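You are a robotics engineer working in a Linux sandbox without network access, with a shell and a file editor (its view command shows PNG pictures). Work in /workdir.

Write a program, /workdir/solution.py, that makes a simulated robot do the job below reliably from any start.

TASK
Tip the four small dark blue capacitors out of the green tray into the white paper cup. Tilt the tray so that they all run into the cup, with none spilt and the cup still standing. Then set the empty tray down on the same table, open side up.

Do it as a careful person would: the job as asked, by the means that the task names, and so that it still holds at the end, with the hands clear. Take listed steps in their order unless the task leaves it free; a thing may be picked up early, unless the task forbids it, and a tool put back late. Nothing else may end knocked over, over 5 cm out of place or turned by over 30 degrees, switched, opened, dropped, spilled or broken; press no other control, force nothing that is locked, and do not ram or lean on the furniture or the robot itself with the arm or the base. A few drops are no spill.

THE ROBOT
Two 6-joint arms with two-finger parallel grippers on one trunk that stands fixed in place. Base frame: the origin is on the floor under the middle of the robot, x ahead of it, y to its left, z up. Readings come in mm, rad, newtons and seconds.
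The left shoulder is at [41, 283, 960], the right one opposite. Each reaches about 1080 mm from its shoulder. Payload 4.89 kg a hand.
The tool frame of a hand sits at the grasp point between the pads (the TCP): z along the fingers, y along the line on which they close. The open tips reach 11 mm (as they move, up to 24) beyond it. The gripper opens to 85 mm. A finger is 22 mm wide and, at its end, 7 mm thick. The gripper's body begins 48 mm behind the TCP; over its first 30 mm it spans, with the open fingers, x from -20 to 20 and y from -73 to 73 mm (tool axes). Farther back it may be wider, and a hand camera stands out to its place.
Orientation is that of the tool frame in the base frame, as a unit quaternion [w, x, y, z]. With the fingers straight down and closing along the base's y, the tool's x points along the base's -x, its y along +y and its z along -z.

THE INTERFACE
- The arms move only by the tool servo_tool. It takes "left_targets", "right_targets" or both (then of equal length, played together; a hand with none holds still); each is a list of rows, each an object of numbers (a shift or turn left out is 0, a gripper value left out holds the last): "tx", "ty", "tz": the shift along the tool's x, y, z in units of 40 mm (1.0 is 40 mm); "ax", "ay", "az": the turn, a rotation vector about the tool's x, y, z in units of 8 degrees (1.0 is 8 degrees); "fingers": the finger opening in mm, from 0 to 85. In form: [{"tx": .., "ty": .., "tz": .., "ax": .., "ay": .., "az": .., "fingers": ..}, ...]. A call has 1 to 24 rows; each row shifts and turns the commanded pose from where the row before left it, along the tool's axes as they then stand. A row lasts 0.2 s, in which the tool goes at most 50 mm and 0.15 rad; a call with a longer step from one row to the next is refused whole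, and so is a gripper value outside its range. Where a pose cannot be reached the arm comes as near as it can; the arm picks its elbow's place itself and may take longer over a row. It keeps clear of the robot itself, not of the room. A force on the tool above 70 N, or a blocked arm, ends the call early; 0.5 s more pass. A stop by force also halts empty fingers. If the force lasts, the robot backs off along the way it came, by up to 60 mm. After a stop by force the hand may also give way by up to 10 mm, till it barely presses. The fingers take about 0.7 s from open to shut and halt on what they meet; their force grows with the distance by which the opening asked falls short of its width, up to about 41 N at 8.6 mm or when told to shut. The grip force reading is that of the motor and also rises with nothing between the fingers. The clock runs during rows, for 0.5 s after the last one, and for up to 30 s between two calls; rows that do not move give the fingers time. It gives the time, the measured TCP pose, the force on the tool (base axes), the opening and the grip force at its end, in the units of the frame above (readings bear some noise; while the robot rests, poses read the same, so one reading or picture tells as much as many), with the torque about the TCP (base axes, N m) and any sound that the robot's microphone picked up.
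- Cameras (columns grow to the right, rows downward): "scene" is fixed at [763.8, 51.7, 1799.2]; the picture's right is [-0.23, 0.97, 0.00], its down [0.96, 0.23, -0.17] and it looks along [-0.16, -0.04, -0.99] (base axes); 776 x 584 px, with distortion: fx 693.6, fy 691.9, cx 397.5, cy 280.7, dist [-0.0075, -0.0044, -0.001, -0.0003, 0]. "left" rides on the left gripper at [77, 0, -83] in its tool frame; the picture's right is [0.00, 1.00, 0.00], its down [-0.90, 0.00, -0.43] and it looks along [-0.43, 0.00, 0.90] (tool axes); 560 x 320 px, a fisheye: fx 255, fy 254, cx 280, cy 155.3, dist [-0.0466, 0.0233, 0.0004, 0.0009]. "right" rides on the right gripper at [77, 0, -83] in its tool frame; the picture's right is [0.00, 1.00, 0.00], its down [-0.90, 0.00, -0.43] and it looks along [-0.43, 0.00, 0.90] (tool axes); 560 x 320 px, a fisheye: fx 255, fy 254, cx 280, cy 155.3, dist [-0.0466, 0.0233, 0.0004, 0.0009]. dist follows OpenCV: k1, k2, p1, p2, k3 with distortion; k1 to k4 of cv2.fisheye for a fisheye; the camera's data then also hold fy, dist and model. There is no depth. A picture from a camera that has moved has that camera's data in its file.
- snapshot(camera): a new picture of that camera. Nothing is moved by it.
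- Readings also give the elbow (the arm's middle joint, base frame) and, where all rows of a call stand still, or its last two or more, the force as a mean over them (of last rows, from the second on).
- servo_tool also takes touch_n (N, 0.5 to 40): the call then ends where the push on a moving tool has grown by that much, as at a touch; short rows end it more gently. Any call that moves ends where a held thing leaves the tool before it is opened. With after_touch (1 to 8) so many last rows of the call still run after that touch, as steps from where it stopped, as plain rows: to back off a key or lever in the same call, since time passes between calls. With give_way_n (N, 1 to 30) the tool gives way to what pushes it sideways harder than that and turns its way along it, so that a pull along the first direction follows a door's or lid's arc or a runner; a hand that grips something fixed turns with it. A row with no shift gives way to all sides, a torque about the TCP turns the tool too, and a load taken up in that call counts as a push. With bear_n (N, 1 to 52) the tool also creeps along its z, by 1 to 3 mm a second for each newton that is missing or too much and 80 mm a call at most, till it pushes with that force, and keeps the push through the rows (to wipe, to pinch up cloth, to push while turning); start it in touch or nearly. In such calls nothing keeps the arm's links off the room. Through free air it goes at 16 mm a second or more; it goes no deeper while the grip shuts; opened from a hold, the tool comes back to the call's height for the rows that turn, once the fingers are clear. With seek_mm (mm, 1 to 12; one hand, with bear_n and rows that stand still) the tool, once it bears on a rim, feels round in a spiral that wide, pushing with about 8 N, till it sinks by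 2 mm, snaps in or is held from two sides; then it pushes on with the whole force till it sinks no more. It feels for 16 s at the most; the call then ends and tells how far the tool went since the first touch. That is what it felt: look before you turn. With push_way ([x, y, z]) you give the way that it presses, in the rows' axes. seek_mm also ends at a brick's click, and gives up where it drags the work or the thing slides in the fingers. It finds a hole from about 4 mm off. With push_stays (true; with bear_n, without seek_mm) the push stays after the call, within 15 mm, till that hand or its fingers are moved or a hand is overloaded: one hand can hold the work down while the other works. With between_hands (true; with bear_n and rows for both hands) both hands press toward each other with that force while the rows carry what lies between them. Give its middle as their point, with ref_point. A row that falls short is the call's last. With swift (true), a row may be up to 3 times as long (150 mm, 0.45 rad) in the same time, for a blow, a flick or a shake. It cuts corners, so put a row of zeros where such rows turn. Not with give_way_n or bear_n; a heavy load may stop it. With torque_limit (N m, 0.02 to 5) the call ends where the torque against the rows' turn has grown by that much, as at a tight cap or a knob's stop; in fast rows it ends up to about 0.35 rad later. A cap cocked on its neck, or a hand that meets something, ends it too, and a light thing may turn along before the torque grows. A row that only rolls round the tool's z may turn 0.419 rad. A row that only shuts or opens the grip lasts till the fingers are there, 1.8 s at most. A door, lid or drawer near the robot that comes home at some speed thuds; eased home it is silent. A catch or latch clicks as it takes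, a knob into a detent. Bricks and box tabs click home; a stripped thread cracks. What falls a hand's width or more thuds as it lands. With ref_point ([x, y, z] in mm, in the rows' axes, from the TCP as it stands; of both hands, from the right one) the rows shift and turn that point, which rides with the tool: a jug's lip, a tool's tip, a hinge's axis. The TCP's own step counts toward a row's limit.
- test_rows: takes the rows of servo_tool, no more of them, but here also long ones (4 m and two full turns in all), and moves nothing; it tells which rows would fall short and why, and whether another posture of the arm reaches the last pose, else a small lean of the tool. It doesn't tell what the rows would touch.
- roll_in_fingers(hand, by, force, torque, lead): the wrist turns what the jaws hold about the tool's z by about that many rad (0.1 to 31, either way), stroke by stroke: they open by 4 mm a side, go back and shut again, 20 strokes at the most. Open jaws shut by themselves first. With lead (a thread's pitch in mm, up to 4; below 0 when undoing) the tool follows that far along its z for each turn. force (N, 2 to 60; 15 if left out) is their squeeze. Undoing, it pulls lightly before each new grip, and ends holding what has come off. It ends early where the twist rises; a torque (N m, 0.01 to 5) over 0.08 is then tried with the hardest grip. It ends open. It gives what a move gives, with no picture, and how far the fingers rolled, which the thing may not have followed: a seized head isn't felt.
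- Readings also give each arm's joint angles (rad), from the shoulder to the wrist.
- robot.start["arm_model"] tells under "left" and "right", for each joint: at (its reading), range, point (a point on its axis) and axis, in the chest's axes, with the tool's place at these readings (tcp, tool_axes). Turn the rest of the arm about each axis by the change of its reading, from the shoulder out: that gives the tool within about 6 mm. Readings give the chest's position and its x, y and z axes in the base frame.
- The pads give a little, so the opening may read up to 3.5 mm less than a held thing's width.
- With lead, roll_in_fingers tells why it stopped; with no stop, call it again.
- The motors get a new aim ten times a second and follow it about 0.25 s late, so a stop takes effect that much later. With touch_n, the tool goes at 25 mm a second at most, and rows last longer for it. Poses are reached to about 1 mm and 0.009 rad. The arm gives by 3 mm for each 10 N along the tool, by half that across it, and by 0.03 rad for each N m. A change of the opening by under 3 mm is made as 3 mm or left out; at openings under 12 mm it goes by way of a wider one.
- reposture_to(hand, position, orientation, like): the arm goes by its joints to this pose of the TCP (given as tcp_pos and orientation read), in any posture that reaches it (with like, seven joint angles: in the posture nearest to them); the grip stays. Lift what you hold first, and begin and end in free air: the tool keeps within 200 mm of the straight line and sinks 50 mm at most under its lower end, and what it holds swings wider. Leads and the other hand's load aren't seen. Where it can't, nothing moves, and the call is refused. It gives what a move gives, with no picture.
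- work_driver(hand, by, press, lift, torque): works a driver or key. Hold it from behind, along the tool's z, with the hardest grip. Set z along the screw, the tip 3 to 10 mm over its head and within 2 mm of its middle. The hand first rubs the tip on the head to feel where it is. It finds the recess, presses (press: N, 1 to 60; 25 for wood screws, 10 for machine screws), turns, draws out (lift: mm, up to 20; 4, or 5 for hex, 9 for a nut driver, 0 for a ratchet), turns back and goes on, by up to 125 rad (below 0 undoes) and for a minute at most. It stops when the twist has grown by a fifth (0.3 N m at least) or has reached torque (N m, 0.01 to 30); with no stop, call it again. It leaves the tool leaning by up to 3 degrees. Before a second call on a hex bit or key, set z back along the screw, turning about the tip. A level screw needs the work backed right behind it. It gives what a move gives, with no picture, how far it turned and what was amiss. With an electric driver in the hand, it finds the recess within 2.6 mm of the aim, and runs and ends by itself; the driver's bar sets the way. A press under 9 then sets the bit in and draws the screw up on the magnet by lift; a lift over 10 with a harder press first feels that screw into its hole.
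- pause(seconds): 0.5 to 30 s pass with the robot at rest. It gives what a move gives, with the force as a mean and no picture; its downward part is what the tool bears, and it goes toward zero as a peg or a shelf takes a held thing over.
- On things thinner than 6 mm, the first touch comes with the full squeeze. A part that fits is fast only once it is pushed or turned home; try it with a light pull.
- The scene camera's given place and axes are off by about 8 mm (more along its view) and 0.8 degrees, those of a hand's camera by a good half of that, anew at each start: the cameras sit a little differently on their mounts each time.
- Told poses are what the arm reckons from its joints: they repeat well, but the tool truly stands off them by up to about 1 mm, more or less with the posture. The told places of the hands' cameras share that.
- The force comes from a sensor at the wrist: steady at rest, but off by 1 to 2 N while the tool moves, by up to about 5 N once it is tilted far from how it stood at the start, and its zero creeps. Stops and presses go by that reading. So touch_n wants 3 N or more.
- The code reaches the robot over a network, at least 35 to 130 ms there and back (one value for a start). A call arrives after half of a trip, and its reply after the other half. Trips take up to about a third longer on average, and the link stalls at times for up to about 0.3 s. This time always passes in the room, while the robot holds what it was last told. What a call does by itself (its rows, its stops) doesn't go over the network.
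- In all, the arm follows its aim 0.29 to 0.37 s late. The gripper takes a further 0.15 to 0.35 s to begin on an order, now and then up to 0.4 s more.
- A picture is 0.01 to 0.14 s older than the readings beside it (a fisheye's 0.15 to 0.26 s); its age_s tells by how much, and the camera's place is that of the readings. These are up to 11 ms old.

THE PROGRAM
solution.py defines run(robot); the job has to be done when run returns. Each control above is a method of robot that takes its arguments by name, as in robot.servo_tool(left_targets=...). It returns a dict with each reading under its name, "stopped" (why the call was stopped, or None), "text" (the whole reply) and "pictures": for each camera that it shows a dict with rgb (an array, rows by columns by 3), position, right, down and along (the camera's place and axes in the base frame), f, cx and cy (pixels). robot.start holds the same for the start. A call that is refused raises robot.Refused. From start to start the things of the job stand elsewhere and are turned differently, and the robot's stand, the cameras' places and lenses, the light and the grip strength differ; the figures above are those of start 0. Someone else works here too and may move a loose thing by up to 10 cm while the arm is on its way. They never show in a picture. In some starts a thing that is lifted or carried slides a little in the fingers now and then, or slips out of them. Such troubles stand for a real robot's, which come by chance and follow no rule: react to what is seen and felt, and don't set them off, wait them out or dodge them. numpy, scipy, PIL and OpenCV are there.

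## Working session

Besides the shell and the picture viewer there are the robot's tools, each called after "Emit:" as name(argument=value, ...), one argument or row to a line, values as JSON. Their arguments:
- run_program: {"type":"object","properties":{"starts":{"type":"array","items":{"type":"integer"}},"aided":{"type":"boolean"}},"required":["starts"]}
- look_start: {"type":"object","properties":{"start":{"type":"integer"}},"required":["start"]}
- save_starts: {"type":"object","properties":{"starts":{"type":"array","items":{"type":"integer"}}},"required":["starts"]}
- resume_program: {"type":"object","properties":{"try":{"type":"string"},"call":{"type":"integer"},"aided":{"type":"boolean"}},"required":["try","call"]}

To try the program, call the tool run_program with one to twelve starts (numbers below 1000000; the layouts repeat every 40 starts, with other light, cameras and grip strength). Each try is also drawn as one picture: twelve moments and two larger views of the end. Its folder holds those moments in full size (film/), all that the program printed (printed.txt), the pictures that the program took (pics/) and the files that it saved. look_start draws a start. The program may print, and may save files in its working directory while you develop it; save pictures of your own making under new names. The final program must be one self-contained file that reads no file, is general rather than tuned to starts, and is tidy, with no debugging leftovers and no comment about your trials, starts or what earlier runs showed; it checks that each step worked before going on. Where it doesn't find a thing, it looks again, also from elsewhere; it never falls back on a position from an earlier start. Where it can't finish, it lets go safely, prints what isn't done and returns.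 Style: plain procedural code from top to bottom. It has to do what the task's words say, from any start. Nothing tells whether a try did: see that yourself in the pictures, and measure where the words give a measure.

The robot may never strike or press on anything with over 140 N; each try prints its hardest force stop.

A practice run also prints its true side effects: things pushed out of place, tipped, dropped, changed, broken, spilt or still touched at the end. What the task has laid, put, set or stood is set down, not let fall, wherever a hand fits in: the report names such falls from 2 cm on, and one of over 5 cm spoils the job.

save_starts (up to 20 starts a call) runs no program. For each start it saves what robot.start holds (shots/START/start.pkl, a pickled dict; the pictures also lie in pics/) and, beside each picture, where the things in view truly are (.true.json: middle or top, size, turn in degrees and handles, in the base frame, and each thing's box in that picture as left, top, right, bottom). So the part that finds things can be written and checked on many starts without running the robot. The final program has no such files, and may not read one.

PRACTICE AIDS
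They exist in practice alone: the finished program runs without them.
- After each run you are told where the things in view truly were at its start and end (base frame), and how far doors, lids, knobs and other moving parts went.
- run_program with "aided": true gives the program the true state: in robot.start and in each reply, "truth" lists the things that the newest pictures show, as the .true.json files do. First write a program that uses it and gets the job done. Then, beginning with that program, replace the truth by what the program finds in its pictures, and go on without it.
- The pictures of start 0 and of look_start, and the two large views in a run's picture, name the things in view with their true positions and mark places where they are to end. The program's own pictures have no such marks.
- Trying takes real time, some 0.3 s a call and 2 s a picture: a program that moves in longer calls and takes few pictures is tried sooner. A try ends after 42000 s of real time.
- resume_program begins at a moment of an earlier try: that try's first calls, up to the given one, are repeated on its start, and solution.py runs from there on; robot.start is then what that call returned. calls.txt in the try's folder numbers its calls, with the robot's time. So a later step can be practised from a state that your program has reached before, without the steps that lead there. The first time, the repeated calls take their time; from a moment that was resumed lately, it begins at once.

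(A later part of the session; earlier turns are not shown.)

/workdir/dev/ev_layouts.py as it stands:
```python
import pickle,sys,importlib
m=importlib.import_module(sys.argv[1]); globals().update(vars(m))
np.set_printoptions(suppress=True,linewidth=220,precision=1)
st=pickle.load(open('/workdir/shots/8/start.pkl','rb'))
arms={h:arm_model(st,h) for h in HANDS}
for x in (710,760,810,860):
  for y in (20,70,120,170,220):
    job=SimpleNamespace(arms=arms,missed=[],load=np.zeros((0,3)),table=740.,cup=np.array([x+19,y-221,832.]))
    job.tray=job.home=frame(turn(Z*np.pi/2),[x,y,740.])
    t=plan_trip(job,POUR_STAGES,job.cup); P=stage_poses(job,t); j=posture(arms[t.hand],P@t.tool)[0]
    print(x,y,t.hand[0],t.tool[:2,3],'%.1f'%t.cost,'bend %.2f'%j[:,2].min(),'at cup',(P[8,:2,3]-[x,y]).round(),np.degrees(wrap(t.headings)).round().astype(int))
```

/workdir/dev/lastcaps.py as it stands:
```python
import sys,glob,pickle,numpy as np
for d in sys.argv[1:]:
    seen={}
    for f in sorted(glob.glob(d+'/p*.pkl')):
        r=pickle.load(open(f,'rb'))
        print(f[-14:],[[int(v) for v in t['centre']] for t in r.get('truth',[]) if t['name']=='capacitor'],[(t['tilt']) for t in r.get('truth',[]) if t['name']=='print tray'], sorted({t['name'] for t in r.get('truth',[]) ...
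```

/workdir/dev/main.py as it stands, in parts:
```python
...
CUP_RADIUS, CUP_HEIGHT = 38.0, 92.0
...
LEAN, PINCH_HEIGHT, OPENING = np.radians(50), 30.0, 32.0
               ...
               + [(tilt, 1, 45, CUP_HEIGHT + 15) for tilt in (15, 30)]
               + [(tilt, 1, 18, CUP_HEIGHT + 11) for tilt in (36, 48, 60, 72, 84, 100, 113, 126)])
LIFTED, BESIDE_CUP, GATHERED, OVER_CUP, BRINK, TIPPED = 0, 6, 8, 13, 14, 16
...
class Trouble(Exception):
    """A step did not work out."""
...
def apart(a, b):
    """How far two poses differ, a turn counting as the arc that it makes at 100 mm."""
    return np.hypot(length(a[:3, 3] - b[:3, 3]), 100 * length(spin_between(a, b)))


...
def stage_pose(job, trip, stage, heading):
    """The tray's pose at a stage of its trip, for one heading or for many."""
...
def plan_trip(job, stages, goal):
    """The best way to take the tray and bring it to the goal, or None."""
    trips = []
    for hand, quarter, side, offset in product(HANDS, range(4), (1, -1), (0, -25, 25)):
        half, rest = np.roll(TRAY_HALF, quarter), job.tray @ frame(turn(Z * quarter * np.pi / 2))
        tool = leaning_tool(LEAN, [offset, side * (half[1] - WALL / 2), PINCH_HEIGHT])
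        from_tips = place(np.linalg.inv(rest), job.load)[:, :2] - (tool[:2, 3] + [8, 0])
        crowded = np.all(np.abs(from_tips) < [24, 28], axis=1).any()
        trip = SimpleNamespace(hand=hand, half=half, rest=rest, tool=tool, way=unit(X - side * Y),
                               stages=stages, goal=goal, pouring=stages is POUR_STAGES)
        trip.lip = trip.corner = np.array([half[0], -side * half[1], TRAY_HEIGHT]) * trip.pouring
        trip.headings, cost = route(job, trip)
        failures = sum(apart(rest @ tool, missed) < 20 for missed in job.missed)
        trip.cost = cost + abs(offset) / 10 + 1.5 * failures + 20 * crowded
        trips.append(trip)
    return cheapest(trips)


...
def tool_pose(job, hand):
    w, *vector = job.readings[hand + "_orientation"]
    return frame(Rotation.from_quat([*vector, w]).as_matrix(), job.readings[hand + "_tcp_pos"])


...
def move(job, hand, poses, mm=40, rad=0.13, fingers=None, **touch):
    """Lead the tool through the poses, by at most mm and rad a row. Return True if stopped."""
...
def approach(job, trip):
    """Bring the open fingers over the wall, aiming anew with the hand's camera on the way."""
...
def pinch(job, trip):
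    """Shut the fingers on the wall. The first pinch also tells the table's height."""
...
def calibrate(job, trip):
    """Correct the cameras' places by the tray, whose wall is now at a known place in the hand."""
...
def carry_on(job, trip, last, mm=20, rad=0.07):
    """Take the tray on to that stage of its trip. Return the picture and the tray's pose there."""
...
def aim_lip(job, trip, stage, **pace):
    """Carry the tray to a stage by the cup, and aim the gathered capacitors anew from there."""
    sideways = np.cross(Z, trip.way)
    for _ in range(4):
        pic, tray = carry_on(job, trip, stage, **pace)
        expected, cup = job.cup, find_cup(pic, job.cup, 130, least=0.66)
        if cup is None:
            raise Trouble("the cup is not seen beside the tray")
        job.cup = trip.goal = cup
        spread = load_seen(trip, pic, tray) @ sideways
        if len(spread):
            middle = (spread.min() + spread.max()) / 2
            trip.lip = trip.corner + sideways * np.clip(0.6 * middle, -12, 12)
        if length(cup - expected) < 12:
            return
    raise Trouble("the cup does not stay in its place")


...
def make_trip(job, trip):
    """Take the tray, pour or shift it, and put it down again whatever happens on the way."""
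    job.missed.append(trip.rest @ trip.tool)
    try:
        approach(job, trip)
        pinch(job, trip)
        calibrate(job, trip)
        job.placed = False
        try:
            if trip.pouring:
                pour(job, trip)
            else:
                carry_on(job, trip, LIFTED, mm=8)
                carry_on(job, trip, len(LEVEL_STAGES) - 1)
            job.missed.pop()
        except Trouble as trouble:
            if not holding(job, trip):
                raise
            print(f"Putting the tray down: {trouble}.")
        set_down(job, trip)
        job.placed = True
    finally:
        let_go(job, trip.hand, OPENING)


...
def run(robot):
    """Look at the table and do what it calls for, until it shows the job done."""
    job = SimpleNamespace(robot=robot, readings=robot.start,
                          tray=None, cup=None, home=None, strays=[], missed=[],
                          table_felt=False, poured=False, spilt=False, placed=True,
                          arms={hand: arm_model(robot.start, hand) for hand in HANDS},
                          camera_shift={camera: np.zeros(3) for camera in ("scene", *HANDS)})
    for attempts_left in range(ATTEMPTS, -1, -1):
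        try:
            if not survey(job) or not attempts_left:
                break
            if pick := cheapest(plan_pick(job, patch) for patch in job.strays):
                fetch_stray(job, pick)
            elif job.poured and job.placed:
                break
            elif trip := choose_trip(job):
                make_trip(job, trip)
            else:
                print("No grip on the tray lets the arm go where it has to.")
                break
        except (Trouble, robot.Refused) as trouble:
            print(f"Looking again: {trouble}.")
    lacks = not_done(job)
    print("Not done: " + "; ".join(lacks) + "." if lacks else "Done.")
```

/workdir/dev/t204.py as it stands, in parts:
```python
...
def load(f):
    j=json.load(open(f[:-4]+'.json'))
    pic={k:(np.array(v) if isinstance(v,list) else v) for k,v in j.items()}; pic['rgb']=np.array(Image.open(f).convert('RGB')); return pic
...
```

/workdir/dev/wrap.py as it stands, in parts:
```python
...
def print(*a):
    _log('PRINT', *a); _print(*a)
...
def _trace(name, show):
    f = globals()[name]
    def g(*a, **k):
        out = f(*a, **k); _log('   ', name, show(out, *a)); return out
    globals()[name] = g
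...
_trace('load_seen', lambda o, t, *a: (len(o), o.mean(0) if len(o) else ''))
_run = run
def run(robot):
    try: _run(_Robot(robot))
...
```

```bash
cd /workdir/dev && python3 - <<'E'
s=open('main.py').read()
s=s.replace('''        failures = sum(apart(rest @ tool, missed) < 20 for missed in job.missed)
        trip.cost = cost + abs(offset) / 10 + 1.5 * failures + 20 * crowded
''','''        missed, blocked = (sum(apart(rest @ tool, grip) < 20 for grip in grips)
                           for grips in (job.missed, job.blocked))
        trip.cost = cost + abs(offset) / 10 + 1.5 * missed + 10 * blocked + 20 * crowded
''')
s=s.replace('''    job.missed.append(trip.rest @ trip.tool)
    try:
        approach(job, trip)
        pinch(job, trip)
        calibrate(job, trip)
''','''    job.blocked.append(trip.rest @ trip.tool)
    try:
        approach(job, trip)
        pinch(job, trip)
        calibrate(job, trip)
        job.missed.append(job.blocked.pop())
''')
s=s.replace("strays=[], missed=[],","strays=[], missed=[], blocked=[],")
open('main.py','w').write(s)
E
sed -i 's/missed=\[\],/missed=[],blocked=[],/' ev_plan.py ev_layouts.py
cat > model.py <<'E'
"""My own rough physics model of the pour, for comparing ways to aim."""
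import mujoco, numpy as np, sys
from scipy.spatial.transform import Rotation as R
from multiprocessing import Pool
X,Y,Z=np.eye(3)
def xml(mu,half):
    a,b=half/1000
    g=f'<geom type="box" size="{a} {b} .002" pos="0 0 .002"/>'
    for s in(1,-1): g+=f'<geom type="box" size=".0015 {b} .015" pos="{s*(a-.0015)} 0 .015"/><geom type="box" size="{a} .0015 .015" pos="0 {s*(b-.0015)} .015"/>'
    cup='<geom type="cylinder" size=".027 .003" pos="0 0 .003" mass=".003"/>'
    for i in range(16):
        t=i*np.pi/8; q=np.roll((R.from_rotvec(Z*t)*R.from_rotvec(Y*np.arctan(10/92))).as_quat(),1)
        cup+=f'<geom type="box" size=".001 .0075 .046" pos="{.032*np.cos(t)} {.032*np.sin(t)} .046" quat="{q[0]} {q[1]} {q[2]} {q[3]}" mass=".0004"/>'
    caps=''.join('<body><freejoint/><geom type="cylinder" size=".0065 .0105" mass=".0045" condim="6"/></body>' for _ in range(4))
    return f'''<mujoco><option timestep=".002" cone="elliptic" impratio="10" integrator="implicitfast"/><default><geom friction="{mu} .0005 .00005" solref=".008 1"/></default>
<worldbody><geom type="plane" size="1 1 1"/><body name="m" mocap="true"/><body name="t" gravcomp="1"><freejoint/><inertial pos="0 0 0" mass="5" diaginertia=".05 .05 .05"/>{g}</body><body><freejoint/>{cup}</body>{caps}</worldbody>
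<equality><weld body1="m" body2="t" solref=".05 1"/></equality></mujoco>'''
def pose(tilt,back,height,way,lip,half,off):
    sw=R.from_rotvec(-Z*np.arctan2(way[1],way[0])); rot=sw*R.from_rotvec(np.cross(Z,way)*np.radians(tilt))
    p=-back*X-rot.apply(lip)+off
    C=np.array([[sx*(half[0]-1.5),sy*(half[1]-1.5),z] for sx in(1,-1) for sy in(1,-1) for z in(0,30)])
    p[2]=height+off[2]-rot.apply(C)[:,2].min()
    return np.r_[p/1000,np.roll(rot.as_quat(),1)]
def one(arg):
    seed,D=arg; rng=np.random.default_rng(seed)
    half=np.array([80.,65.])[::rng.choice([1,-1])]
    m=mujoco.MjModel.from_xml_string(xml(rng.uniform(.3,.5),half)); d=mujoco.MjData(m)
    way=np.array([1,1,0])/2**.5; corner=np.r_[half,30.]; lip=corner.copy()
    off=np.r_[rng.normal(0,3,2),rng.normal(-1,1.5)]
    slide=rng.normal(0,1,3)*[D.get('slide',0),D.get('slide',0),0]-Z*abs(rng.normal(0,.5*D.get('slide',0)))
    P=pose(0,45,107,way,lip,half,off); d.qpos[:7]=P; d.mocap_pos[0]=P[:3]; d.mocap_quat[0]=P[3:]
    rot=R.from_quat(np.roll(P[3:],-1)); pts=[]
    for i in range(4):
        if D.get('fresh'): p=np.array([[20,0],[-20,0],[0,20],[0,-20]][i])+rng.normal(0,1,2); up=True
        else:
            while True:
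                p=rng.uniform(-1,1,2)*(half-16); up=rng.random()<.25
                if all(np.linalg.norm(p-q)>25 for q in pts): break
        pts.append(p); r=R.identity() if up else R.from_rotvec(Z*rng.uniform(0,6.3))*R.from_rotvec(X*np.pi/2)
        d.qpos[14+7*i:21+7*i]=np.r_[P[:3]+rot.apply(np.r_[p,14.6 if up else 10.6])/1000,np.roll((rot*r).as_quat(),1)]
    def go(Q,T):
        nonlocal P
        n=max(1,int(T/.02)); Q=Q.copy()
        if Q[3:]@P[3:]<0: Q[3:]*=-1
        for k in range(1,n+1):
            W=P+(Q-P)*k/n; d.mocap_pos[0]=W[:3]; d.mocap_quat[0]=W[3:]/np.linalg.norm(W[3:]); mujoco.mj_step(m,d,10)
        P=Q
    def local():
        r=R.from_quat(np.roll(d.qpos[3:7],-1)); return r.inv().apply(d.qpos[14:].reshape(4,7)[:,:3]-d.qpos[:3])*1000-corner
    def aim():
        side=np.cross(Z,way); s=local()@side
        return corner+side*np.clip(D.get('k',.6)*(s.min()+s.max())/2,-D.get('clip',12),D.get('clip',12)),s
    H=D.get('h',103); B=D.get('back',18)
    go(P,.3)
    for t in(15,30): go(pose(t,45,107,way,lip,half,off),1.4)
    go(P,.7); lip,_=aim()
    if D.get('adapt'):
        L=local(); e=np.array([-L[:,0].min(),-L[:,1].min()])
        a=np.radians(45+np.clip((e[1]-e[0])*D['adapt'],-D.get('amax',15),D.get('amax',15))); way=np.array([np.cos(a),np.sin(a),0]); lip,_=aim()
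    for t in(36,48,60,72,84): go(pose(t,B,H,way,lip,half,off),.8)
    go(P,.7); lip,s=aim()
    go(pose(100,B,H,way,lip,half,off),1.8); go(P,.7); left=[]
    for t in np.linspace(100,126,14)[1:]:
        go(pose(t,B+(t-100)*D.get('db',0),H,way,lip,half,off+slide),D.get('T',4.8)/13); left.append((d.qpos[14:].reshape(4,7)[:,2]>.085).sum())
    go(P,1)
    c=d.qpos[14:].reshape(4,7)[:,:3]-d.qpos[7:10]; up=R.from_quat(np.roll(d.qpos[10:14],-1)).apply(Z)[2]>.9
    ok=up and all(np.hypot(c[:,0],c[:,1])<.03) and all(c[:,2]<.08)
    return ok,np.abs(s).max(),np.linalg.norm(d.qpos[7:9])*1000,100+2*np.argmax(np.array(left)<4),100+2*np.argmax(np.array(left)==0)
if __name__=='__main__':
    N=int(sys.argv[1])
    with Pool(2) as P:
        for D in sys.argv[2:]:
            o=np.array(P.map(one,[(i,eval('dict(%s)'%D)) for i in range(N)],10),float); w=o[:,1]>28
            print('%-45s miss %d/%d (rows: %d/%d) cup shift %.1f leave %.0f..%.0f'%(D,(1-o[:,0]).sum(),N,(1-o[w,0]).sum(),w.sum(),np.median(o[:,2]),np.median(o[:,3]),np.median(o[:,4])),flush=True)
E
time python3 model.py 100 "fresh=1" "fresh=0"
```

```text
fresh=1                                       miss 2/100 (rows: 0/1) cup shift 1.3 leave 116..120
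fresh=0                                       miss 9/100 (rows: 9/36) cup shift 1.5 leave 108..116
real	4m9.388s
user	8m12.952s
sys	0m0.235s
```

```bash
cd /workdir/dev && python3 - <<'E'
s=open('model.py').read()
s=s.replace('''mass=".0004"/>''','''mass=".0004" contype="2" conaffinity="2"/>''')
s=s.replace('''mass=".0045" condim="6"/>''','''mass=".0045" contype="3" conaffinity="3"/>''')
s=s.replace('timestep=".002" cone="elliptic" impratio="10"','timestep=".0025" cone="elliptic" impratio="10" iterations="30" tolerance="1e-6"').replace('mj_step(m,d,10)','mj_step(m,d,8)')
s=s.replace("    go(P,.7); lip,_=aim()\n","    go(P,.7); lip,s=aim()\n    if D.get('probe'): return np.abs(s).max()\n")
s=s.replace("""            o=np.array(P.map(one,[(i,eval('dict(%s)'%D)) for i in range(N)],10),float)""","""            o=np.array(P.map(one,[(i,eval('dict(%s)'%D)) for i in (range(N) if 'fresh' in D else np.load('rows.npy')[:N])],5),float)""")
open('model.py','w').write(s)
E
cat > probe.py <<'E'
from model import *
if __name__=='__main__':
    with Pool(2) as P: s=np.array(P.map(one,[(i,dict(probe=1)) for i in range(400)],10))
    np.save('rows.npy',np.where(s>28)[0]); print((s>28).sum(),np.percentile(s,[10,50,75,90]))
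E
time timeout 250 python3 probe.py; time timeout 280 python3 model.py 100 "k=.6"
```

```text
376 [33.5479994  63.5506471  74.646132   85.60291422]
k=.6                                          miss 10/100 (rows: 9/36) cup shift 2.5 leave 106..114
real	1m9.641s
user	2m17.347s
sys	0m0.100s

real	1m23.768s
user	2m42.159s
sys	0m0.079s
```

```bash
cd /workdir/dev && python3 - <<'E'
s=open('model.py').read()
s=s.replace("    if D.get('probe'): return np.abs(s).max()\n","")
s=s.replace("    go(pose(100,B,H,way,lip,half,off),1.8)","""    if D.get('probe'): return np.abs(s).max()
    if D.get('roll'):
        L=local(); e=np.array([-L[:,0].min(),-L[:,1].min()])
        a=np.radians(45+np.clip((e[1]-e[0])*D['roll'],-D.get('amax',15),D.get('amax',15))); way=np.array([np.cos(a),np.sin(a),0]); lip,_=aim()
        go(pose(84,B,H,way,lip,half,off),1.5); go(P,.7); lip,_=aim()
    go(pose(100,B,H,way,lip,half,off),1.8)""")
open('model.py','w').write(s)
E
(timeout 500 python3 probe.py; timeout 1500 python3 model.py 120 "k=.6" "k=.8,clip=20" "k=1,clip=25" "k=.3" "roll=.5,amax=20" "roll=.5,amax=20,k=.8,clip=20" "k=.8,clip=20,T=10" "k=.8,clip=20,back=10" "k=.8,clip=20,back=26") > model1.txt 2>&1; cat model1.txt
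```

```text
Still running in the background as job /tmp/bash_jobs.1000/26669e7aa078 (pid 6830).
```

```bash
cd /workdir/dev && cat model1.txt
```

```text
147 [20.85610213 26.81573291 32.47781726 37.34499485]
k=.6                                          miss 36/120 (rows: 36/120) cup shift 3.3 leave 106..114
k=.8,clip=20                                  miss 30/120 (rows: 29/109) cup shift 3.5 leave 106..114
k=1,clip=25                                   miss 21/120 (rows: 21/112) cup shift 2.6 leave 106..114
k=.3                                          miss 47/120 (rows: 47/111) cup shift 2.7 leave 106..114
roll=.5,amax=20                               miss 34/120 (rows: 34/120) cup shift 3.4 leave 100..112
roll=.5,amax=20,k=.8,clip=20                  miss 34/120 (rows: 34/109) cup shift 2.8 leave 100..112
k=.8,clip=20,T=10                             miss 28/120 (rows: 28/109) cup shift 2.7 leave 104..114
k=.8,clip=20,back=10                          miss 56/120 (rows: 56/114) cup shift 3.5 leave 106..114
k=.8,clip=20,back=26                          miss 15/120 (rows: 15/113) cup shift 2.2 leave 106..114
```

```bash
cd /workdir/dev && (timeout 2500 python3 model.py 120 "k=1,clip=25,back=26" "k=1,clip=25,back=32" "k=1,clip=25,back=38" "k=.8,clip=20,back=32" "k=1,clip=25,back=28,h=97" "k=1,clip=25,back=24,db=.5" "fresh=1,slide=6" "fresh=1,slide=6,k=1,clip=25,back=24" "fresh=1,slide=6,k=1,clip=25,back=30" "fresh=1,slide=6,k=1,clip=25,back=36") > model2.txt 2>&1; cat model2.txt
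```

```text
Still running in the background as job /tmp/bash_jobs.1000/aedf3a3ce6be (pid 7054).
```

```bash
cd /workdir/dev && cat model2.txt; cat hack_aim.py; cat > shifts.py <<'E'
"""Cup shift at the pour, in the pour's own axes (forward, sideways), from the aided logs."""
import glob,re,numpy as np
out=[]
for f in sorted(glob.glob('/workdir/runs/02[2-9]*/log.txt')+glob.glob('/workdir/runs/01[2-4]*/log.txt')+glob.glob('/workdir/runs/03*/log.txt')):
    T=open(f).read()
    S=re.findall(r"snap (?:left|right) \[\('pri', \[(.*?)\], (.*?), (\d+)\), \('pap', \[(.*?)\]",T)
    for a,b in zip(S,S[1:]):
        if 92<int(a[2])<108 and int(b[2])>115:
            t=np.array(a[0].split(','),float);c0=np.array(a[3].split(','),float);c1=np.array(b[3].split(','),float)
            P=re.findall(r"plan_trip \('\w+', True.*?array\(\[\s*(\S+?)\s*,\s*(\S+?)\s*,.*array\(\[(.*)\]\)",T)[-1]
            h=np.radians(float(P[2].split(',')[-1])-45*np.sign(float(P[1]))); w=np.array([np.cos(h),np.sin(h)]); d=(c1-c0)[:2]
            out.append((f.split('/')[3][:3],d@w,w[0]*d[1]-w[1]*d[0]))
for k in sorted({o[0] for o in out}):
    A=np.array([o[1:] for o in out if o[0]==k]); print(k,len(A),'forward',A[:,0].round().astype(int),'side',A[:,1].round().astype(int))
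E
python3 shifts.py
```

```text
k=1,clip=25,back=26                           miss 12/120 (rows: 12/116) cup shift 1.8 leave 106..114
k=1,clip=25,back=32                           miss 14/120 (rows: 14/113) cup shift 1.7 leave 106..114
k=1,clip=25,back=38                           miss 15/120 (rows: 15/114) cup shift 1.4 leave 106..114
k=.8,clip=20,back=32                          miss 12/120 (rows: 12/112) cup shift 1.4 leave 106..114
k=1,clip=25,back=28,h=97                      miss 13/120 (rows: 13/111) cup shift 1.9 leave 106..114
k=1,clip=25,back=24,db=.5                     miss 13/120 (rows: 13/107) cup shift 1.6 leave 106..114
fresh=1,slide=6                               miss 1/120 (rows: 0/5) cup shift 1.6 leave 114..120
fresh=1,slide=6,k=1,clip=25,back=24           miss 0/120 (rows: 0/6) cup shift 1.4 leave 114..119
fresh=1,slide=6,k=1,clip=25,back=30           miss 2/120 (rows: 0/6) cup shift 1.2 leave 114..120
fresh=1,slide=6,k=1,clip=25,back=36           miss 3/120 (rows: 0/6) cup shift 0.9 leave 114..120

# ==== dev hack: aim off by a set amount ====
import os as _os, re as _re
_aim = aim_lip
_k = int(np.random.default_rng().integers(4))
_m = _re.search(r'start(\d+)', _os.getcwd())
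if _m: _k = int(_m.group(1)) % 4
def aim_lip(job, trip, stage, **pace):
    _aim(job, trip, stage, **pace)
    if stage == OVER_CUP:
        off = [np.cross(Z, trip.way), -np.cross(Z, trip.way), trip.way, -trip.way][_k] * 14
        sw = turn(Z * trip.headings[BRINK])
        trip.goal = trip.goal + sw @ off
        print('aim off', ['left', 'right', 'ahead', 'back'][_k], trip.hand, trip.way.round(1))
        carry_on(job, trip, stage, **pace)
012 8 forward [ 3 12  8  4  3  8  2  2] side [-2  0  0 -3 -1  2  0 -1]
013 10 forward [ 7  7  1  8  5 10  8  2 17  4] side [ 3 -4  4 -1 -1  4  1  1  3 -3]
014 7 forward [12  6  8  4  9  5  7] side [  4   1   1   1 -11   0   2]
022 12 forward [ 7  1  4  6  4  4  4  3 -2  3  7  4] side [-1  0  0 -1  1  0 -1 -1  2  0 -3  1]
023 1 forward [7] side [-6]
```

```bash
cd /workdir/dev && python3 - <<'E'
s=open('main.py').read()
s=s.replace("[(tilt, 1, 18, CUP_HEIGHT + 11)","[(tilt, 1, 24, CUP_HEIGHT + 11)")
s=s.replace("np.clip(0.6 * middle, -12, 12)","np.clip(0.85 * middle, -20, 20)")
open('main.py','w').write(s)
s=open('wrap.py').read()
s=s.replace("_run = run\n","_trace('aim_lip', lambda o, job, t, *a: 'side %.1f' % ((t.lip - t.corner) @ np.cross(Z, t.way)))\n_run = run\n")
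open('wrap.py','w').write(s)
E
grep -h "load_seen" ../runs/01[5-9]*/log.txt ../runs/02*/log.txt | grep array | sed 's/.*(\([0-9]*\), array(\[\(.*\)\]))/\1,\2/' | python3 -c "
import sys,numpy as np
A=np.array([[float(v) for v in l.split(',')] for l in sys.stdin]); print(len(A)); print(np.percentile(np.abs(A[:,:3]),[0,5,50,95,100],axis=0).round())"
python3 ev_layouts.py main | cut -c1-50
cat > hack_drop.py <<'E'

# ==== dev hack: topple the capacitors by dropping the tray once ====
_dropped = []
_pour = pour
def pour(job, trip):
    if not _dropped:
        _dropped.append(1)
        carry_on(job, trip, LIFTED, mm=8)
        move(job, trip.hand, [stage_pose(job, trip, (np.random.default_rng().uniform(0, 10), 0, 0, np.random.default_rng().uniform(45, 75)), trip.headings[0]) @ trip.tool], mm=15, rad=0.1)
        move(job, trip.hand, [tool_pose(job, trip.hand)], fingers=OPENING)
        raise Trouble('dropped on purpose')
    _pour(job, trip)
E
cd .. && cat dev/main.py dev/wrap.py dev/hack_drop.py > solution.py
```

```text
106
[[  81.    6.    6.]
 [ 106.    8.    8.]
 [1219.   17.   12.]
 [1425.   27.  120.]
 [1557.   47.  150.]]
710 20 r [ 0.  78.5] 0.5 bend 1.36 at cup [ 10. -7
710 70 l [ 0.  63.5] 0.5 bend 0.87 at cup [ 117. -
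710 120 r [ 0.  78.5] 0.5 bend 1.11 at cup [ 10. -
710 170 l [ 0.  63.5] 0.5 bend 0.88 at cup [ 131. 
710 220 l [ 0.  63.5] 0.4 bend 0.93 at cup [ 117. 
760 20 r [ 0.  78.5] 0.5 bend 1.08 at cup [ 30. -7
760 70 r [ 0.  78.5] 0.5 bend 1.07 at cup [ 10. -7
760 120 r [ 0.  78.5] 0.4 bend 0.92 at cup [ 10. -
760 170 l [ 0.  63.5] 0.5 bend 0.91 at cup [101. -
760 220 l [ 0.  63.5] 0.5 bend 0.89 at cup [ 117. 
810 20 r [ 0.  78.5] 0.6 bend 0.98 at cup [ 10. -7
810 70 r [ 0.  78.5] 0.5 bend 0.93 at cup [ -9. -7
810 120 r [ 0.  78.5] 0.7 bend 0.76 at cup [-28. -
810 170 l [ 0.  63.5] 0.5 bend 0.85 at cup [ 84. -
810 220 l [ 0.  63.5] 0.5 bend 0.94 at cup [ 84. -
860 20 r [ 0.  78.5] 0.8 bend 0.84 at cup [ -9. -7
860 70 r [ 0.  78.5] 0.9 bend 0.75 at cup [-28. -7
860 120 l [ 0.  63.5] 2.4 bend 0.46 at cup [ 28. -
860 170 l [ 0.  63.5] 1.2 bend 0.66 at cup [ 47. -
860 220 l [ 0.  63.5] 0.9 bend 0.79 at cup [ 47. -
```

Emit:
run_program(
  starts=[60,61,62,63,64,65,66,67,68,69],
  aided=true,
)

```text
start 60: the program ran to its end; ended at 101 s after 59 calls; force stops 0; side effects: none; picture: runs/024_start60/film.png
truly, at the start (base frame, mm): print tray middle [710.0, 20.0, 755.0], turned -90.0 degrees; paper cup middle [729.0, -201.0, 786.0], turned 177.0 degrees; capacitor middle [710.0, 0.0, 755.0], turned 180.0 degrees; capacitor middle [710.0, 40.0, 755.0], turned 180.0 degrees; capacitor middle [730.0, 20.0, 755.0], turned 180.0 degrees; capacitor middle [690.0, 20.0, 755.0], turned 180.0 degrees; third wall-side table top top [945.0, 434.0, 740.0], turned -89.0 degrees
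truly, at the end (base frame, mm): print tray middle [712.0, 30.0, 755.0], turned -90.0 degrees; paper cup middle [727.0, -197.0, 786.0], turned 179.0 degrees; capacitor middle [742.0, -201.0, 752.0], turned -4.0 degrees; capacitor middle [730.0, -183.0, 752.0], turned 84.0 degrees; capacitor middle [716.0, -190.0, 760.0], turned -117.0 degrees; capacitor middle [728.0, -209.0, 752.0], turned -177.0 degrees; third wall-side table top top [945.0, 434.0, 740.0], turned -89.0 degrees
Looking again: dropped on purpose.
Done.

start 61: the program ran to its end; ended at 102 s after 55 calls; force stops 0; side effects: none; picture: runs/024_start61/film.png
truly, at the start (base frame, mm): print tray middle [760.0, 170.0, 755.0], turned -90.0 degrees; paper cup middle [779.0, -51.0, 786.0], turned 177.0 degrees; capacitor middle [760.0, 150.0, 755.0], turned 180.0 degrees; capacitor middle [760.0, 190.0, 755.0], turned 180.0 degrees; capacitor middle [780.0, 170.0, 755.0], turned 180.0 degrees; capacitor middle [740.0, 170.0, 755.0], turned 180.0 degrees; third wall-side table top top [995.0, 584.0, 740.0], turned -89.0 degrees
truly, at the end (base frame, mm): print tray middle [767.0, 179.0, 755.0], turned -91.0 degrees; paper cup middle [777.0, -71.0, 786.0], turned -175.0 degrees; capacitor middle [771.0, -85.0, 752.0], turned 69.0 degrees; capacitor middle [789.0, -85.0, 758.0], turned -155.0 degrees; capacitor middle [782.0, -68.0, 752.0], turned -47.0 degrees; capacitor middle [766.0, -64.0, 752.0], turned -51.0 degrees; third wall-side table top top [995.0, 584.0, 740.0], turned -89.0 degrees
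Looking again: dropped on purpose.
Done.

start 62: the program ran to its end; ended at 169 s after 85 calls; force stops 0; side effects: none; picture: runs/024_start62/film.png
truly, at the start (base frame, mm): print tray middle [860.0, 120.0, 755.0], turned -90.0 degrees; paper cup middle [879.0, -101.0, 786.0], turned 177.0 degrees; capacitor middle [860.0, 100.0, 755.0], turned 180.0 degrees; capacitor middle [860.0, 140.0, 755.0], turned 180.0 degrees; capacitor middle [880.0, 120.0, 755.0], turned 180.0 degrees; capacitor middle [840.0, 120.0, 755.0], turned 180.0 degrees; third wall-side table top top [1095.0, 533.0, 740.0], turned -89.0 degrees
truly, at the end (base frame, mm): print tray middle [841.0, 129.0, 755.0], turned -91.0 degrees; paper cup middle [873.0, -102.0, 786.0], turned 175.0 degrees; capacitor middle [873.0, -102.0, 752.0], turned 67.0 degrees; capacitor middle [874.0, -86.0, 752.0], turned 86.0 degrees; capacitor middle [927.0, 127.0, 746.0], turned 55.0 degrees; capacitor middle [868.0, -115.0, 763.0], turned -175.0 degrees; third wall-side table top top [1095.0, 533.0, 740.0], turned -89.0 degrees
Looking again: dropped on purpose.
Looking again: the fingers did not shut on the capacitor.
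Looking again: a finger met something on its way down.
Looking again: a finger met something on its way down.
Not done: something lies spilt on the table.

start 63: the program ran to its end; ended at 127 s after 74 calls; force stops 0; side effects: none; picture: runs/024_start63/film.png
truly, at the start (base frame, mm): print tray middle [760.0, 120.0, 755.0], turned -90.0 degrees; paper cup middle [779.0, -100.0, 786.0], turned 177.0 degrees; capacitor middle [760.0, 100.0, 755.0], turned -180.0 degrees; capacitor middle [760.0, 140.0, 755.0], turned -180.0 degrees; capacitor middle [780.0, 120.0, 755.0], turned -180.0 degrees; capacitor middle [740.0, 120.0, 755.0], turned -180.0 degrees; third wall-side table top top [995.0, 534.0, 740.0], turned -89.0 degrees
truly, at the end (base frame, mm): print tray middle [755.0, 129.0, 755.0], turned -90.0 degrees; paper cup middle [777.0, -104.0, 786.0], turned 175.0 degrees; capacitor middle [788.0, -111.0, 752.0], turned -65.0 degrees; capacitor middle [772.0, -113.0, 762.0], turned -173.0 degrees; capacitor middle [784.0, -94.0, 752.0], turned 89.0 degrees; capacitor middle [762.0, -108.0, 752.0], turned -164.0 degrees; third wall-side table top top [995.0, 534.0, 740.0], turned -89.0 degrees
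truly, parts that move: laptop lid turns from 0 (shut) to 135 (open) degrees: 108 at the start, 108 to 108 on the way, 108 at the end
Looking again: dropped on purpose.
Putting the tray down: the tray has slid too far in the fingers.
Done.

start 64: the program ran to its end; ended at 100 s after 57 calls; force stops 0; side effects: none; picture: runs/024_start64/film.png
truly, at the start (base frame, mm): print tray middle [710.0, 70.0, 755.0], turned -90.0 degrees; paper cup middle [729.0, -150.0, 786.0], turned 177.0 degrees; capacitor middle [710.0, 50.0, 755.0], turned -180.0 degrees; capacitor middle [710.0, 90.0, 755.0], turned -180.0 degrees; capacitor middle [730.0, 70.0, 755.0], turned -180.0 degrees; capacitor middle [690.0, 70.0, 755.0], turned -180.0 degrees; third wall-side table top top [945.0, 484.0, 740.0], turned -89.0 degrees
truly, at the end (base frame, mm): print tray middle [709.0, 77.0, 755.0], turned -91.0 degrees; paper cup middle [725.0, -154.0, 786.0], turned 179.0 degrees; capacitor middle [722.0, -155.0, 757.0], turned 38.0 degrees; capacitor middle [720.0, -141.0, 753.0], turned -79.0 degrees; capacitor middle [734.0, -165.0, 752.0], turned 125.0 degrees; third wall-side table top top [945.0, 484.0, 740.0], turned -89.0 degrees
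Looking again: dropped on purpose.
Done.

start 65: the program ran to its end; ended at 201 s after 105 calls; force stops 0; side effects: none; picture: runs/024_start65/film.png
truly, at the start (base frame, mm): print tray middle [710.0, 20.0, 755.0], turned -90.0 degrees; paper cup middle [729.0, -200.0, 786.0], turned 177.0 degrees; capacitor middle [710.0, 0.0, 755.0], turned -180.0 degrees; capacitor middle [710.0, 40.0, 755.0], turned -180.0 degrees; capacitor middle [730.0, 20.0, 755.0], turned -180.0 degrees; capacitor middle [690.0, 20.0, 755.0], turned -180.0 degrees; third wall-side table top top [945.0, 434.0, 740.0], turned -89.0 degrees
truly, at the end (base frame, mm): print tray middle [715.0, 26.0, 755.0], turned -91.0 degrees; paper cup middle [720.0, -199.0, 786.0], turned 177.0 degrees; capacitor middle [729.0, -185.0, 752.0], turned -118.0 degrees; capacitor middle [709.0, -212.0, 765.0], turned -137.0 degrees; capacitor middle [718.0, -214.0, 752.0], turned -104.0 degrees; capacitor middle [709.0, -196.0, 752.0], turned -70.0 degrees; third wall-side table top top [945.0, 434.0, 740.0], turned -89.0 degrees
truly, parts that move: laptop lid turns from 0 (shut) to 135 (open) degrees: 108 at the start, 108 to 108 on the way, 108 at the end
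Looking again: dropped on purpose.
Not done: capacitors were spilt, and only those in sight were picked up.

start 66: the program ran to its end; ended at 100 s after 56 calls; force stops 0; side effects: none; picture: runs/024_start66/film.png
truly, at the start (base frame, mm): print tray middle [710.0, 20.0, 755.0], turned -90.0 degrees; paper cup middle [729.0, -200.0, 786.0], turned 177.0 degrees; capacitor middle [710.0, 0.0, 755.0], turned -180.0 degrees; capacitor middle [710.0, 40.0, 755.0], turned -180.0 degrees; capacitor middle [730.0, 20.0, 755.0], turned -180.0 degrees; capacitor middle [690.0, 20.0, 755.0], turned -180.0 degrees; third wall-side table top top [945.0, 434.0, 740.0], turned -89.0 degrees; mini camera middle [808.0, -555.0, 749.0], turned -81.0 degrees
truly, at the end (base frame, mm): print tray middle [708.0, 23.0, 755.0], turned -90.0 degrees; paper cup middle [732.0, -195.0, 786.0], turned -178.0 degrees; capacitor middle [728.0, -196.0, 752.0], turned 59.0 degrees; capacitor middle [741.0, -188.0, 763.0], turned -15.0 degrees; capacitor middle [734.0, -180.0, 752.0], turned 80.0 degrees; capacitor middle [724.0, -208.0, 752.0], turned 59.0 degrees; third wall-side table top top [945.0, 434.0, 740.0], turned -89.0 degrees
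Looking again: dropped on purpose.
Done.

start 67: the program ran to its end; ended at 101 s after 57 calls; force stops 0; side effects: none; picture: runs/024_start67/film.png
truly, at the start (base frame, mm): print tray middle [710.0, 20.0, 755.0], turned -90.0 degrees; paper cup middle [729.0, -201.0, 786.0], turned 177.0 degrees; capacitor middle [710.0, 0.0, 755.0], turned 180.0 degrees; capacitor middle [710.0, 40.0, 755.0], turned 180.0 degrees; capacitor middle [730.0, 20.0, 755.0], turned 180.0 degrees; capacitor middle [690.0, 20.0, 755.0], turned 180.0 degrees; third wall-side table top top [945.0, 434.0, 740.0], turned -89.0 degrees
truly, at the end (base frame, mm): print tray middle [707.0, 25.0, 755.0], turned -91.0 degrees; paper cup middle [722.0, -202.0, 786.0], turned 176.0 degrees; capacitor middle [729.0, -191.0, 759.0], turned 129.0 degrees; capacitor middle [734.0, -202.0, 752.0], turned 92.0 degrees; capacitor middle [718.0, -189.0, 752.0], turned -17.0 degrees; capacitor middle [707.0, -208.0, 753.0], turned -153.0 degrees; third wall-side table top top [945.0, 434.0, 740.0], turned -89.0 degrees
Looking again: dropped on purpose.
Done.

start 68: the program ran to its end; ended at 100 s after 56 calls; force stops 0; side effects: none; picture: runs/024_start68/film.png
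truly, at the start (base frame, mm): print tray middle [860.0, 120.0, 755.0], turned -90.0 degrees; paper cup middle [879.0, -101.0, 786.0], turned 177.0 degrees; capacitor middle [860.0, 100.0, 755.0], turned 180.0 degrees; capacitor middle [860.0, 140.0, 755.0], turned 180.0 degrees; capacitor middle [880.0, 120.0, 755.0], turned 180.0 degrees; capacitor middle [840.0, 120.0, 755.0], turned 180.0 degrees
truly, at the end (base frame, mm): print tray middle [862.0, 124.0, 755.0], turned -91.0 degrees; paper cup middle [878.0, -102.0, 786.0], turned 171.0 degrees; capacitor middle [870.0, -106.0, 752.0], turned -59.0 degrees; capacitor middle [890.0, -92.0, 752.0], turned 31.0 degrees; capacitor middle [868.0, -91.0, 752.0], turned -54.0 degrees; capacitor middle [884.0, -114.0, 752.0], turned 112.0 degrees; third wall-side table top top [1095.0, 533.0, 740.0], turned -89.0 degrees
Putting the tray down: the tray has slid too far in the fingers.
Done.

start 69: the program ran to its end; ended at 92 s after 55 calls; force stops 0; side effects: none; picture: runs/024_start69/film.png
truly, at the start (base frame, mm): print tray middle [810.0, 170.0, 755.0], turned -90.0 degrees; paper cup middle [829.0, -51.0, 786.0], turned 177.0 degrees; capacitor middle [810.0, 150.0, 755.0], turned 180.0 degrees; capacitor middle [810.0, 190.0, 755.0], turned 180.0 degrees; capacitor middle [830.0, 170.0, 755.0], turned 180.0 degrees; capacitor middle [790.0, 170.0, 755.0], turned 180.0 degrees; third wall-side table top top [1045.0, 584.0, 740.0], turned -89.0 degrees
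truly, at the end (base frame, mm): print tray middle [818.0, 169.0, 755.0], turned -90.0 degrees; paper cup middle [823.0, -51.0, 786.0], turned 178.0 degrees; capacitor middle [811.0, -54.0, 752.0], turned 163.0 degrees; capacitor middle [823.0, -60.0, 752.0], turned -20.0 degrees; capacitor middle [838.0, -56.0, 752.0], turned -21.0 degrees; capacitor middle [823.0, -36.0, 752.0], turned -86.0 degrees; third wall-side table top top [1045.0, 584.0, 740.0], turned -89.0 degrees
Looking again: dropped on purpose.
Done.
```

```bash
cd /workdir && cp dev/main.py solution.py && cd dev && for s in 62 65; do echo == $s; grep "snap scene\|PRINT\|plan_pick\|survey" ../runs/024_start$s/log.txt | cut -c1-200; done; for d in ../runs/024*; do echo $(basename $d) $(grep -A1 "load_seen" $d/log.txt | grep -v "^--\|servo" | sed 's/load_seen//; s/array//; s/aim_lip//' | tr -s ' ' | tr '\n' ' '); done; python3 shifts.py | tail -1; grep "snap scene" ../runs/024_start64/log.txt | tail -1
```

```text
== 62
3 snap scene [('pri', [860.0, 120.0, 755.0], -90.0, 0), ('pap', [879.0, -101.0, 786.0], 177.0, 0)] [[860, 100, 755], [860, 140, 755], [880, 120, 755], [840, 120, 755]]
    survey load 482 strays []
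PRINT Looking again: dropped on purpose.
21 snap scene [('pri', [857.0, 129.0, 755.0], -91.0, 0), ('pap', [879.0, -101.0, 786.0], 177.0, 0)] [[889, 73, 751], [875, 184, 751], [939, 134, 747], [811, 137, 755]]
    survey load 614 strays [[934.0, 136.0]]
    plan_pick ('left', np.float64(3.4), '[933.7 136.4 768.8] [-171.2  -22.5  -37.9]')
PRINT Looking again: the fingers did not shut on the capacitor.
33 snap scene [('pri', [849.0, 130.0, 755.0], -91.0, 0), ('pap', [879.0, -101.0, 786.0], 177.0, 0)] [[883, 73, 751], [869, 185, 751], [927, 128, 746], [805, 137, 755]]
    survey load 609 strays [[922.0, 130.0]]
    plan_pick ('right', np.float64(4.3), '[911.  130.  766.3] [163.1   0.   76.1]')
PRINT Looking again: a finger met something on its way down.
42 snap scene [('pri', [849.0, 130.0, 755.0], -91.0, 0), ('pap', [879.0, -101.0, 786.0], 177.0, 0)] [[882, 73, 751], [869, 185, 751], [926, 127, 746], [805, 137, 755]]
    survey load 594 strays [[922.0, 129.0]]
    plan_pick ('left', np.float64(4.8), '[922.  129.6 768.8] [163.9 -43.9  36.3]')
PRINT Looking again: a finger met something on its way down.
51 snap scene [('pri', [849.0, 130.0, 755.0], -91.0, 0), ('pap', [879.0, -101.0, 786.0], 177.0, 0)] [[882, 73, 751], [869, 185, 751], [926, 127, 746], [804, 137, 755]]
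    survey load 597 strays [[922.0, 129.0]]
    plan_pick None
64 snap scene [('pri', [840.0, 129.0, 772.0], -90.0, 1), ('pap', [879.0, -101.0, 786.0], 177.0, 0)] [[874, 73, 767], [859, 181, 768], [927, 127, 746], [796, 137, 772]]
85 snap scene [('pri', [841.0, 129.0, 755.0], -91.0, 0), ('pap', [873.0, -102.0, 786.0], 175.0, 0)] [[873, -102, 752], [874, -86, 752], [927, 127, 746], [868, -115, 763]]
    survey load 0 strays [[918.0, 124.0]]
    plan_pick None
PRINT Not done: something lies spilt on the table.
== 65
3 snap scene [('pri', [710.0, 20.0, 755.0], -90.0, 0), ('pap', [729.0, -200.0, 786.0], 177.0, 0)] [[710, 0, 755], [710, 40, 755], [730, 20, 755], [690, 20, 755]]
    survey load 455 strays []
PRINT Looking again: dropped on purpose.
21 snap scene [('pri', [710.0, 27.0, 755.0], -91.0, 0), ('pap', [729.0, -200.0, 786.0], 177.0, 0)] [[711, -3, 751], [695, 41, 751], [737, -11, 751], [676, 34, 751]]
    survey load 862 strays []
34 snap scene [('pri', [710.0, 27.0, 773.0], -91.0, 1), ('pap', [729.0, -200.0, 786.0], 177.0, 0)] [[710, -3, 768], [695, 40, 768], [737, -11, 768], [676, 34, 768]]
55 snap scene [('pri', [711.0, 28.0, 755.0], -91.0, 0), ('pap', [721.0, -199.0, 786.0], 177.0, 0)] [[730, -186, 752], [619, -356, 747], [716, -213, 752], [709, -196, 752]]
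    survey load 0 strays [[624.0, -357.0]]
    plan_pick ('right', np.float64(0.5), '[ 623.5 -356.9  768.7] [-154.3  -63.9  -34.2]')
71 snap scene [('pri', [711.0, 28.0, 755.0], -91.0, 0), ('pap', [721.0, -199.0, 786.0], 177.0, 0)] [[730, -186, 752], [733, 3, 750], [716, -213, 752], [709, -196, 752]]
    survey load 210 strays []
84 snap scene [('pri', [714.0, 26.0, 773.0], -90.0, 0), ('pap', [721.0, -199.0, 786.0], 177.0, 0)] [[730, -186, 752], [734, 3, 768], [716, -213, 752], [709, -196, 752]]
105 snap scene [('pri', [715.0, 26.0, 755.0], -91.0, 0), ('pap', [720.0, -199.0, 786.0], 177.0, 0)] [[729, -185, 752], [709, -212, 765], [718, -214, 752], [709, -196, 752]]
    survey load 0 strays []
PRINT Not done: capacitors were spilt, and only those in sight were picked up.
024_start60 (986, ([-21.9, -17.7, -16. ])) side 1.8 (1220, ([-19.5, -22.8, -16. ])) side -3.6 (0, '')
024_start61 (1196, ([-78.7, 15.3, -16. ])) side -20.0 (1447, ([-41.4, 12.5, -16. ])) side -17.7 (0, '')
024_start62 (907, ([ -9.5, 48.9, -16. ])) side 20.0 (933, ([-10.4, 26.8, -16. ])) side 11.7 (0, '')
024_start63 (1226, ([-55.7, 12.4, -16. ])) side -20.0 (1266, ([-34.2, 13.2, -16. ])) side -13.5 (0, '')
024_start64 (1205, ([-18.2, 59.5, -16. ])) side 20.0 (1220, ([-15.8, 29.5, -16. ])) side 9.3 (0, '')
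024_start65 (1186, ([-12.4, 43.2, -16. ])) side 20.0 (1152, ([-12., 38., -16.])) side 16.2 (104, ([ -8.2, 150.3, -16. ])) (327, ([-129. , 10.6, -16. ])) side -20.0 (293, ([-13.5, 11.5, -16. ])) side -1.5 (0, '')
024_start66 (1260, ([-24.9, -22. , -16. ])) side 1.2 (1256, ([-23.8, -20.5, -16. ])) side 2.1 (0, '')
024_start67 (1258, ([-24.6, 14.9, -16. ])) side -7.2 (1061, ([-26.3, 12.7, -16. ])) side -7.8 (0, '')
024_start68 (1378, ([-18.1, 16.6, -16. ])) side 6.3 (1321, ([-19.2, 12.7, -16. ])) side -2.7 (0, '')
024_start69 (1209, ([-19.8, 33.4, -16. ])) side 7.8 (1247, ([-18.4, 25.3, -16. ])) side 4.2 (98, ([-10.4, 119.5, -16. ]))
024 11 forward [ 4 20  6  4  5  7  1  3  2  1  2] side [ 3  1 -1  2 -2 -5  0  0  7  0  0]
57 snap scene [('pri', [709.0, 77.0, 755.0], -91.0, 0), ('pap', [725.0, -154.0, 786.0], 179.0, 0)] [[722, -155, 757], [720, -141, 753], [734, -165, 752]]
```

```bash
cd /workdir/dev && python3 lastcaps.py ../runs/024_start64 | tail -11 | cut -c1-110; grep "thud" ../runs/024_start64/log.txt | cut -c1-150; python3 lastcaps.py ../runs/024_start65 | sed -n 14,19p | cut -c1-110; grep watch ../runs/024_start65/log.txt | sed -n 2,9p;  grep watch ../runs/024_start64/log.txt | sed -n 2,9p; python3 - <<'E'
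import glob,pickle
from PIL import Image
ims=[]
for s in (64,65,61):
    F=[f for f in sorted(glob.glob(f'../runs/024_start{s}/p*.pkl')) if 'scene' not in f]
    G=[]
    for f in F:
        r=pickle.load(open(f,'rb')); t=[t for t in r['truth'] if t['name']=='print tray']
        if t and t[0]['tilt']>70: G.append(list(r['pictures'].values())[0]['rgb'])
    ims.append(G[:3])
W=Image.new('RGB',(1680,960))
for i,G in enumerate(ims):
    for j,g in enumerate(G): W.paste(Image.fromarray((255*(g/255.)**.6).astype('uint8')),(560*j,320*i))
W.save('m.png')
E
```

```text
p033_right.pkl [[701, 39, 751], [742, 100, 751], [726, 82, 751], [725, 115, 751]] [0] ['laptop', 'third wall-s
p035_right.pkl [[701, 40, 770], [742, 100, 770], [726, 80, 770], [724, 115, 770]] [0] ['laptop', 'third wall-s
p036_scene.pkl [[701, 40, 770], [742, 100, 770], [726, 80, 770], [724, 115, 770]] [0] ['laptop', 'third wall-s
p038_right.pkl [[659, -40, 856], [706, 0, 856], [688, -39, 856], [695, 22, 856]] [1] ['laptop', 'third wall-si
p040_right.pkl [[723, -83, 864], [780, -20, 896], [706, -78, 868], [781, -4, 905]] [30] ['laptop', 'third wall
p042_right.pkl [[730, -97, 858], [745, -102, 874], [716, -90, 867], [759, -107, 890]] [84] ['third wall-side t
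p044_right.pkl [[738, -110, 861], [751, -119, 876], [723, -105, 870], [764, -127, 892]] [100] ['mini camera', 
p047_right.pkl [[712, -163, 752], [722, -155, 757], [720, -141, 753], [734, -165, 752]] [126] ['mini camera', 
p050_right.pkl [[712, -163, 752], [722, -155, 757], [720, -141, 753], [734, -165, 752]] [1] ['laptop', 'third 
p053_right.pkl [[712, -163, 752], [722, -155, 757], [720, -141, 753], [734, -165, 752]] [0] ['laptop', 'third 
p057_scene.pkl [[722, -155, 757], [720, -141, 753], [734, -165, 752]] [0] ['third wall-side table top']
45 servo right 24 t 76.8 [752.3, -238.2, 967.4] F [0.7, 3.8, -1.8] w 3.3 27.5 thud, thud, thud 
p040_right.pkl [[742, -150, 870], [772, -159, 901], [757, -155, 885], [727, -145, 861]] [82] []
p042_right.pkl [[739, -165, 872], [766, -182, 903], [752, -174, 888], [726, -158, 864]] [100] ['mini camera']
p045_right.pkl [[730, -186, 752], [619, -356, 747], [716, -213, 752], [709, -196, 752]] [125] ['mini camera']
p048_right.pkl [[730, -186, 752], [619, -356, 747], [716, -213, 752], [709, -196, 752]] [11] ['laptop', 'third
p051_right.pkl [[730, -186, 752], [619, -356, 747], [716, -213, 752], [709, -196, 752]] [0] ['laptop', 'third 
p055_scene.pkl [[730, -186, 752], [619, -356, 747], [716, -213, 752], [709, -196, 752]] [0] ['third wall-side 
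    watch centre [716.2  27.3 774. ] slide [ 0.7 -0.  -1.2] [-0.7 -0.1 -0.5]
    watch centre [692.2 -57.6 862.4] slide [ 0.7 -0.1 -0.9] [-0.8 -0.2 -0.4]
    watch centre [730.6 -58.4 909.5] slide [ 0.5 -0.1 -1.3] [-0.7  0.2 -0.4]
    watch centre [ 746.7 -147.4  942.9] slide [-0.7 -0.2  0.3] [-0.9 -2.2 -0.3]
    watch centre [ 734.2 -183.5  943.6] slide [-0.5 -0.1 -0.9] [-0.9 -2.1 -0.6]
    watch centre [ 717.5 -222.3  932.4] slide [-1.  -0.1 -0.3] [-0.7 -1.7 -0.5]
    watch centre [723.6  27.6 768.9] slide [-4.4  0.   8.7] [ -1.2 -13.5  -0.8]
    watch centre [717.6  27.8 755.9] slide [-4.6  0.2  8.9] [ -1.3 -13.2  -0.9]
    watch centre [709.3  76.4 773.3] slide [-0.4  0.1  0.4] [-0.1  0.2 -0.2]
    watch centre [682.9 -11.6 859.4] slide [-0.2  0.3  0.5] [-0.   0.  -0.2]
    watch centre [721.9 -12.  909.4] slide [-1.1  0.6  0.5] [-0.   0.4 -0.2]
    watch centre [738.7 -96.  942.4] slide [-1.7  0.6  1.5] [0.3 0.4 0.1]
    watch centre [ 737.5 -130.7  942.7] slide [-2.3  0.8  1.4] [0.4 0.3 0.1]
    watch centre [ 719.7 -173.9  931. ] slide [-2.3  0.8  1. ] [0.4 0.8 0.1]
    watch centre [709.6  77.3 773.5] slide [-0.2  0.   0.2] [-0.2  0.1 -0.3]
    watch centre [709.6  75.8 753.9] slide [-0.3 -0.   0.3] [-0.1  0.1 -0.1]
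```

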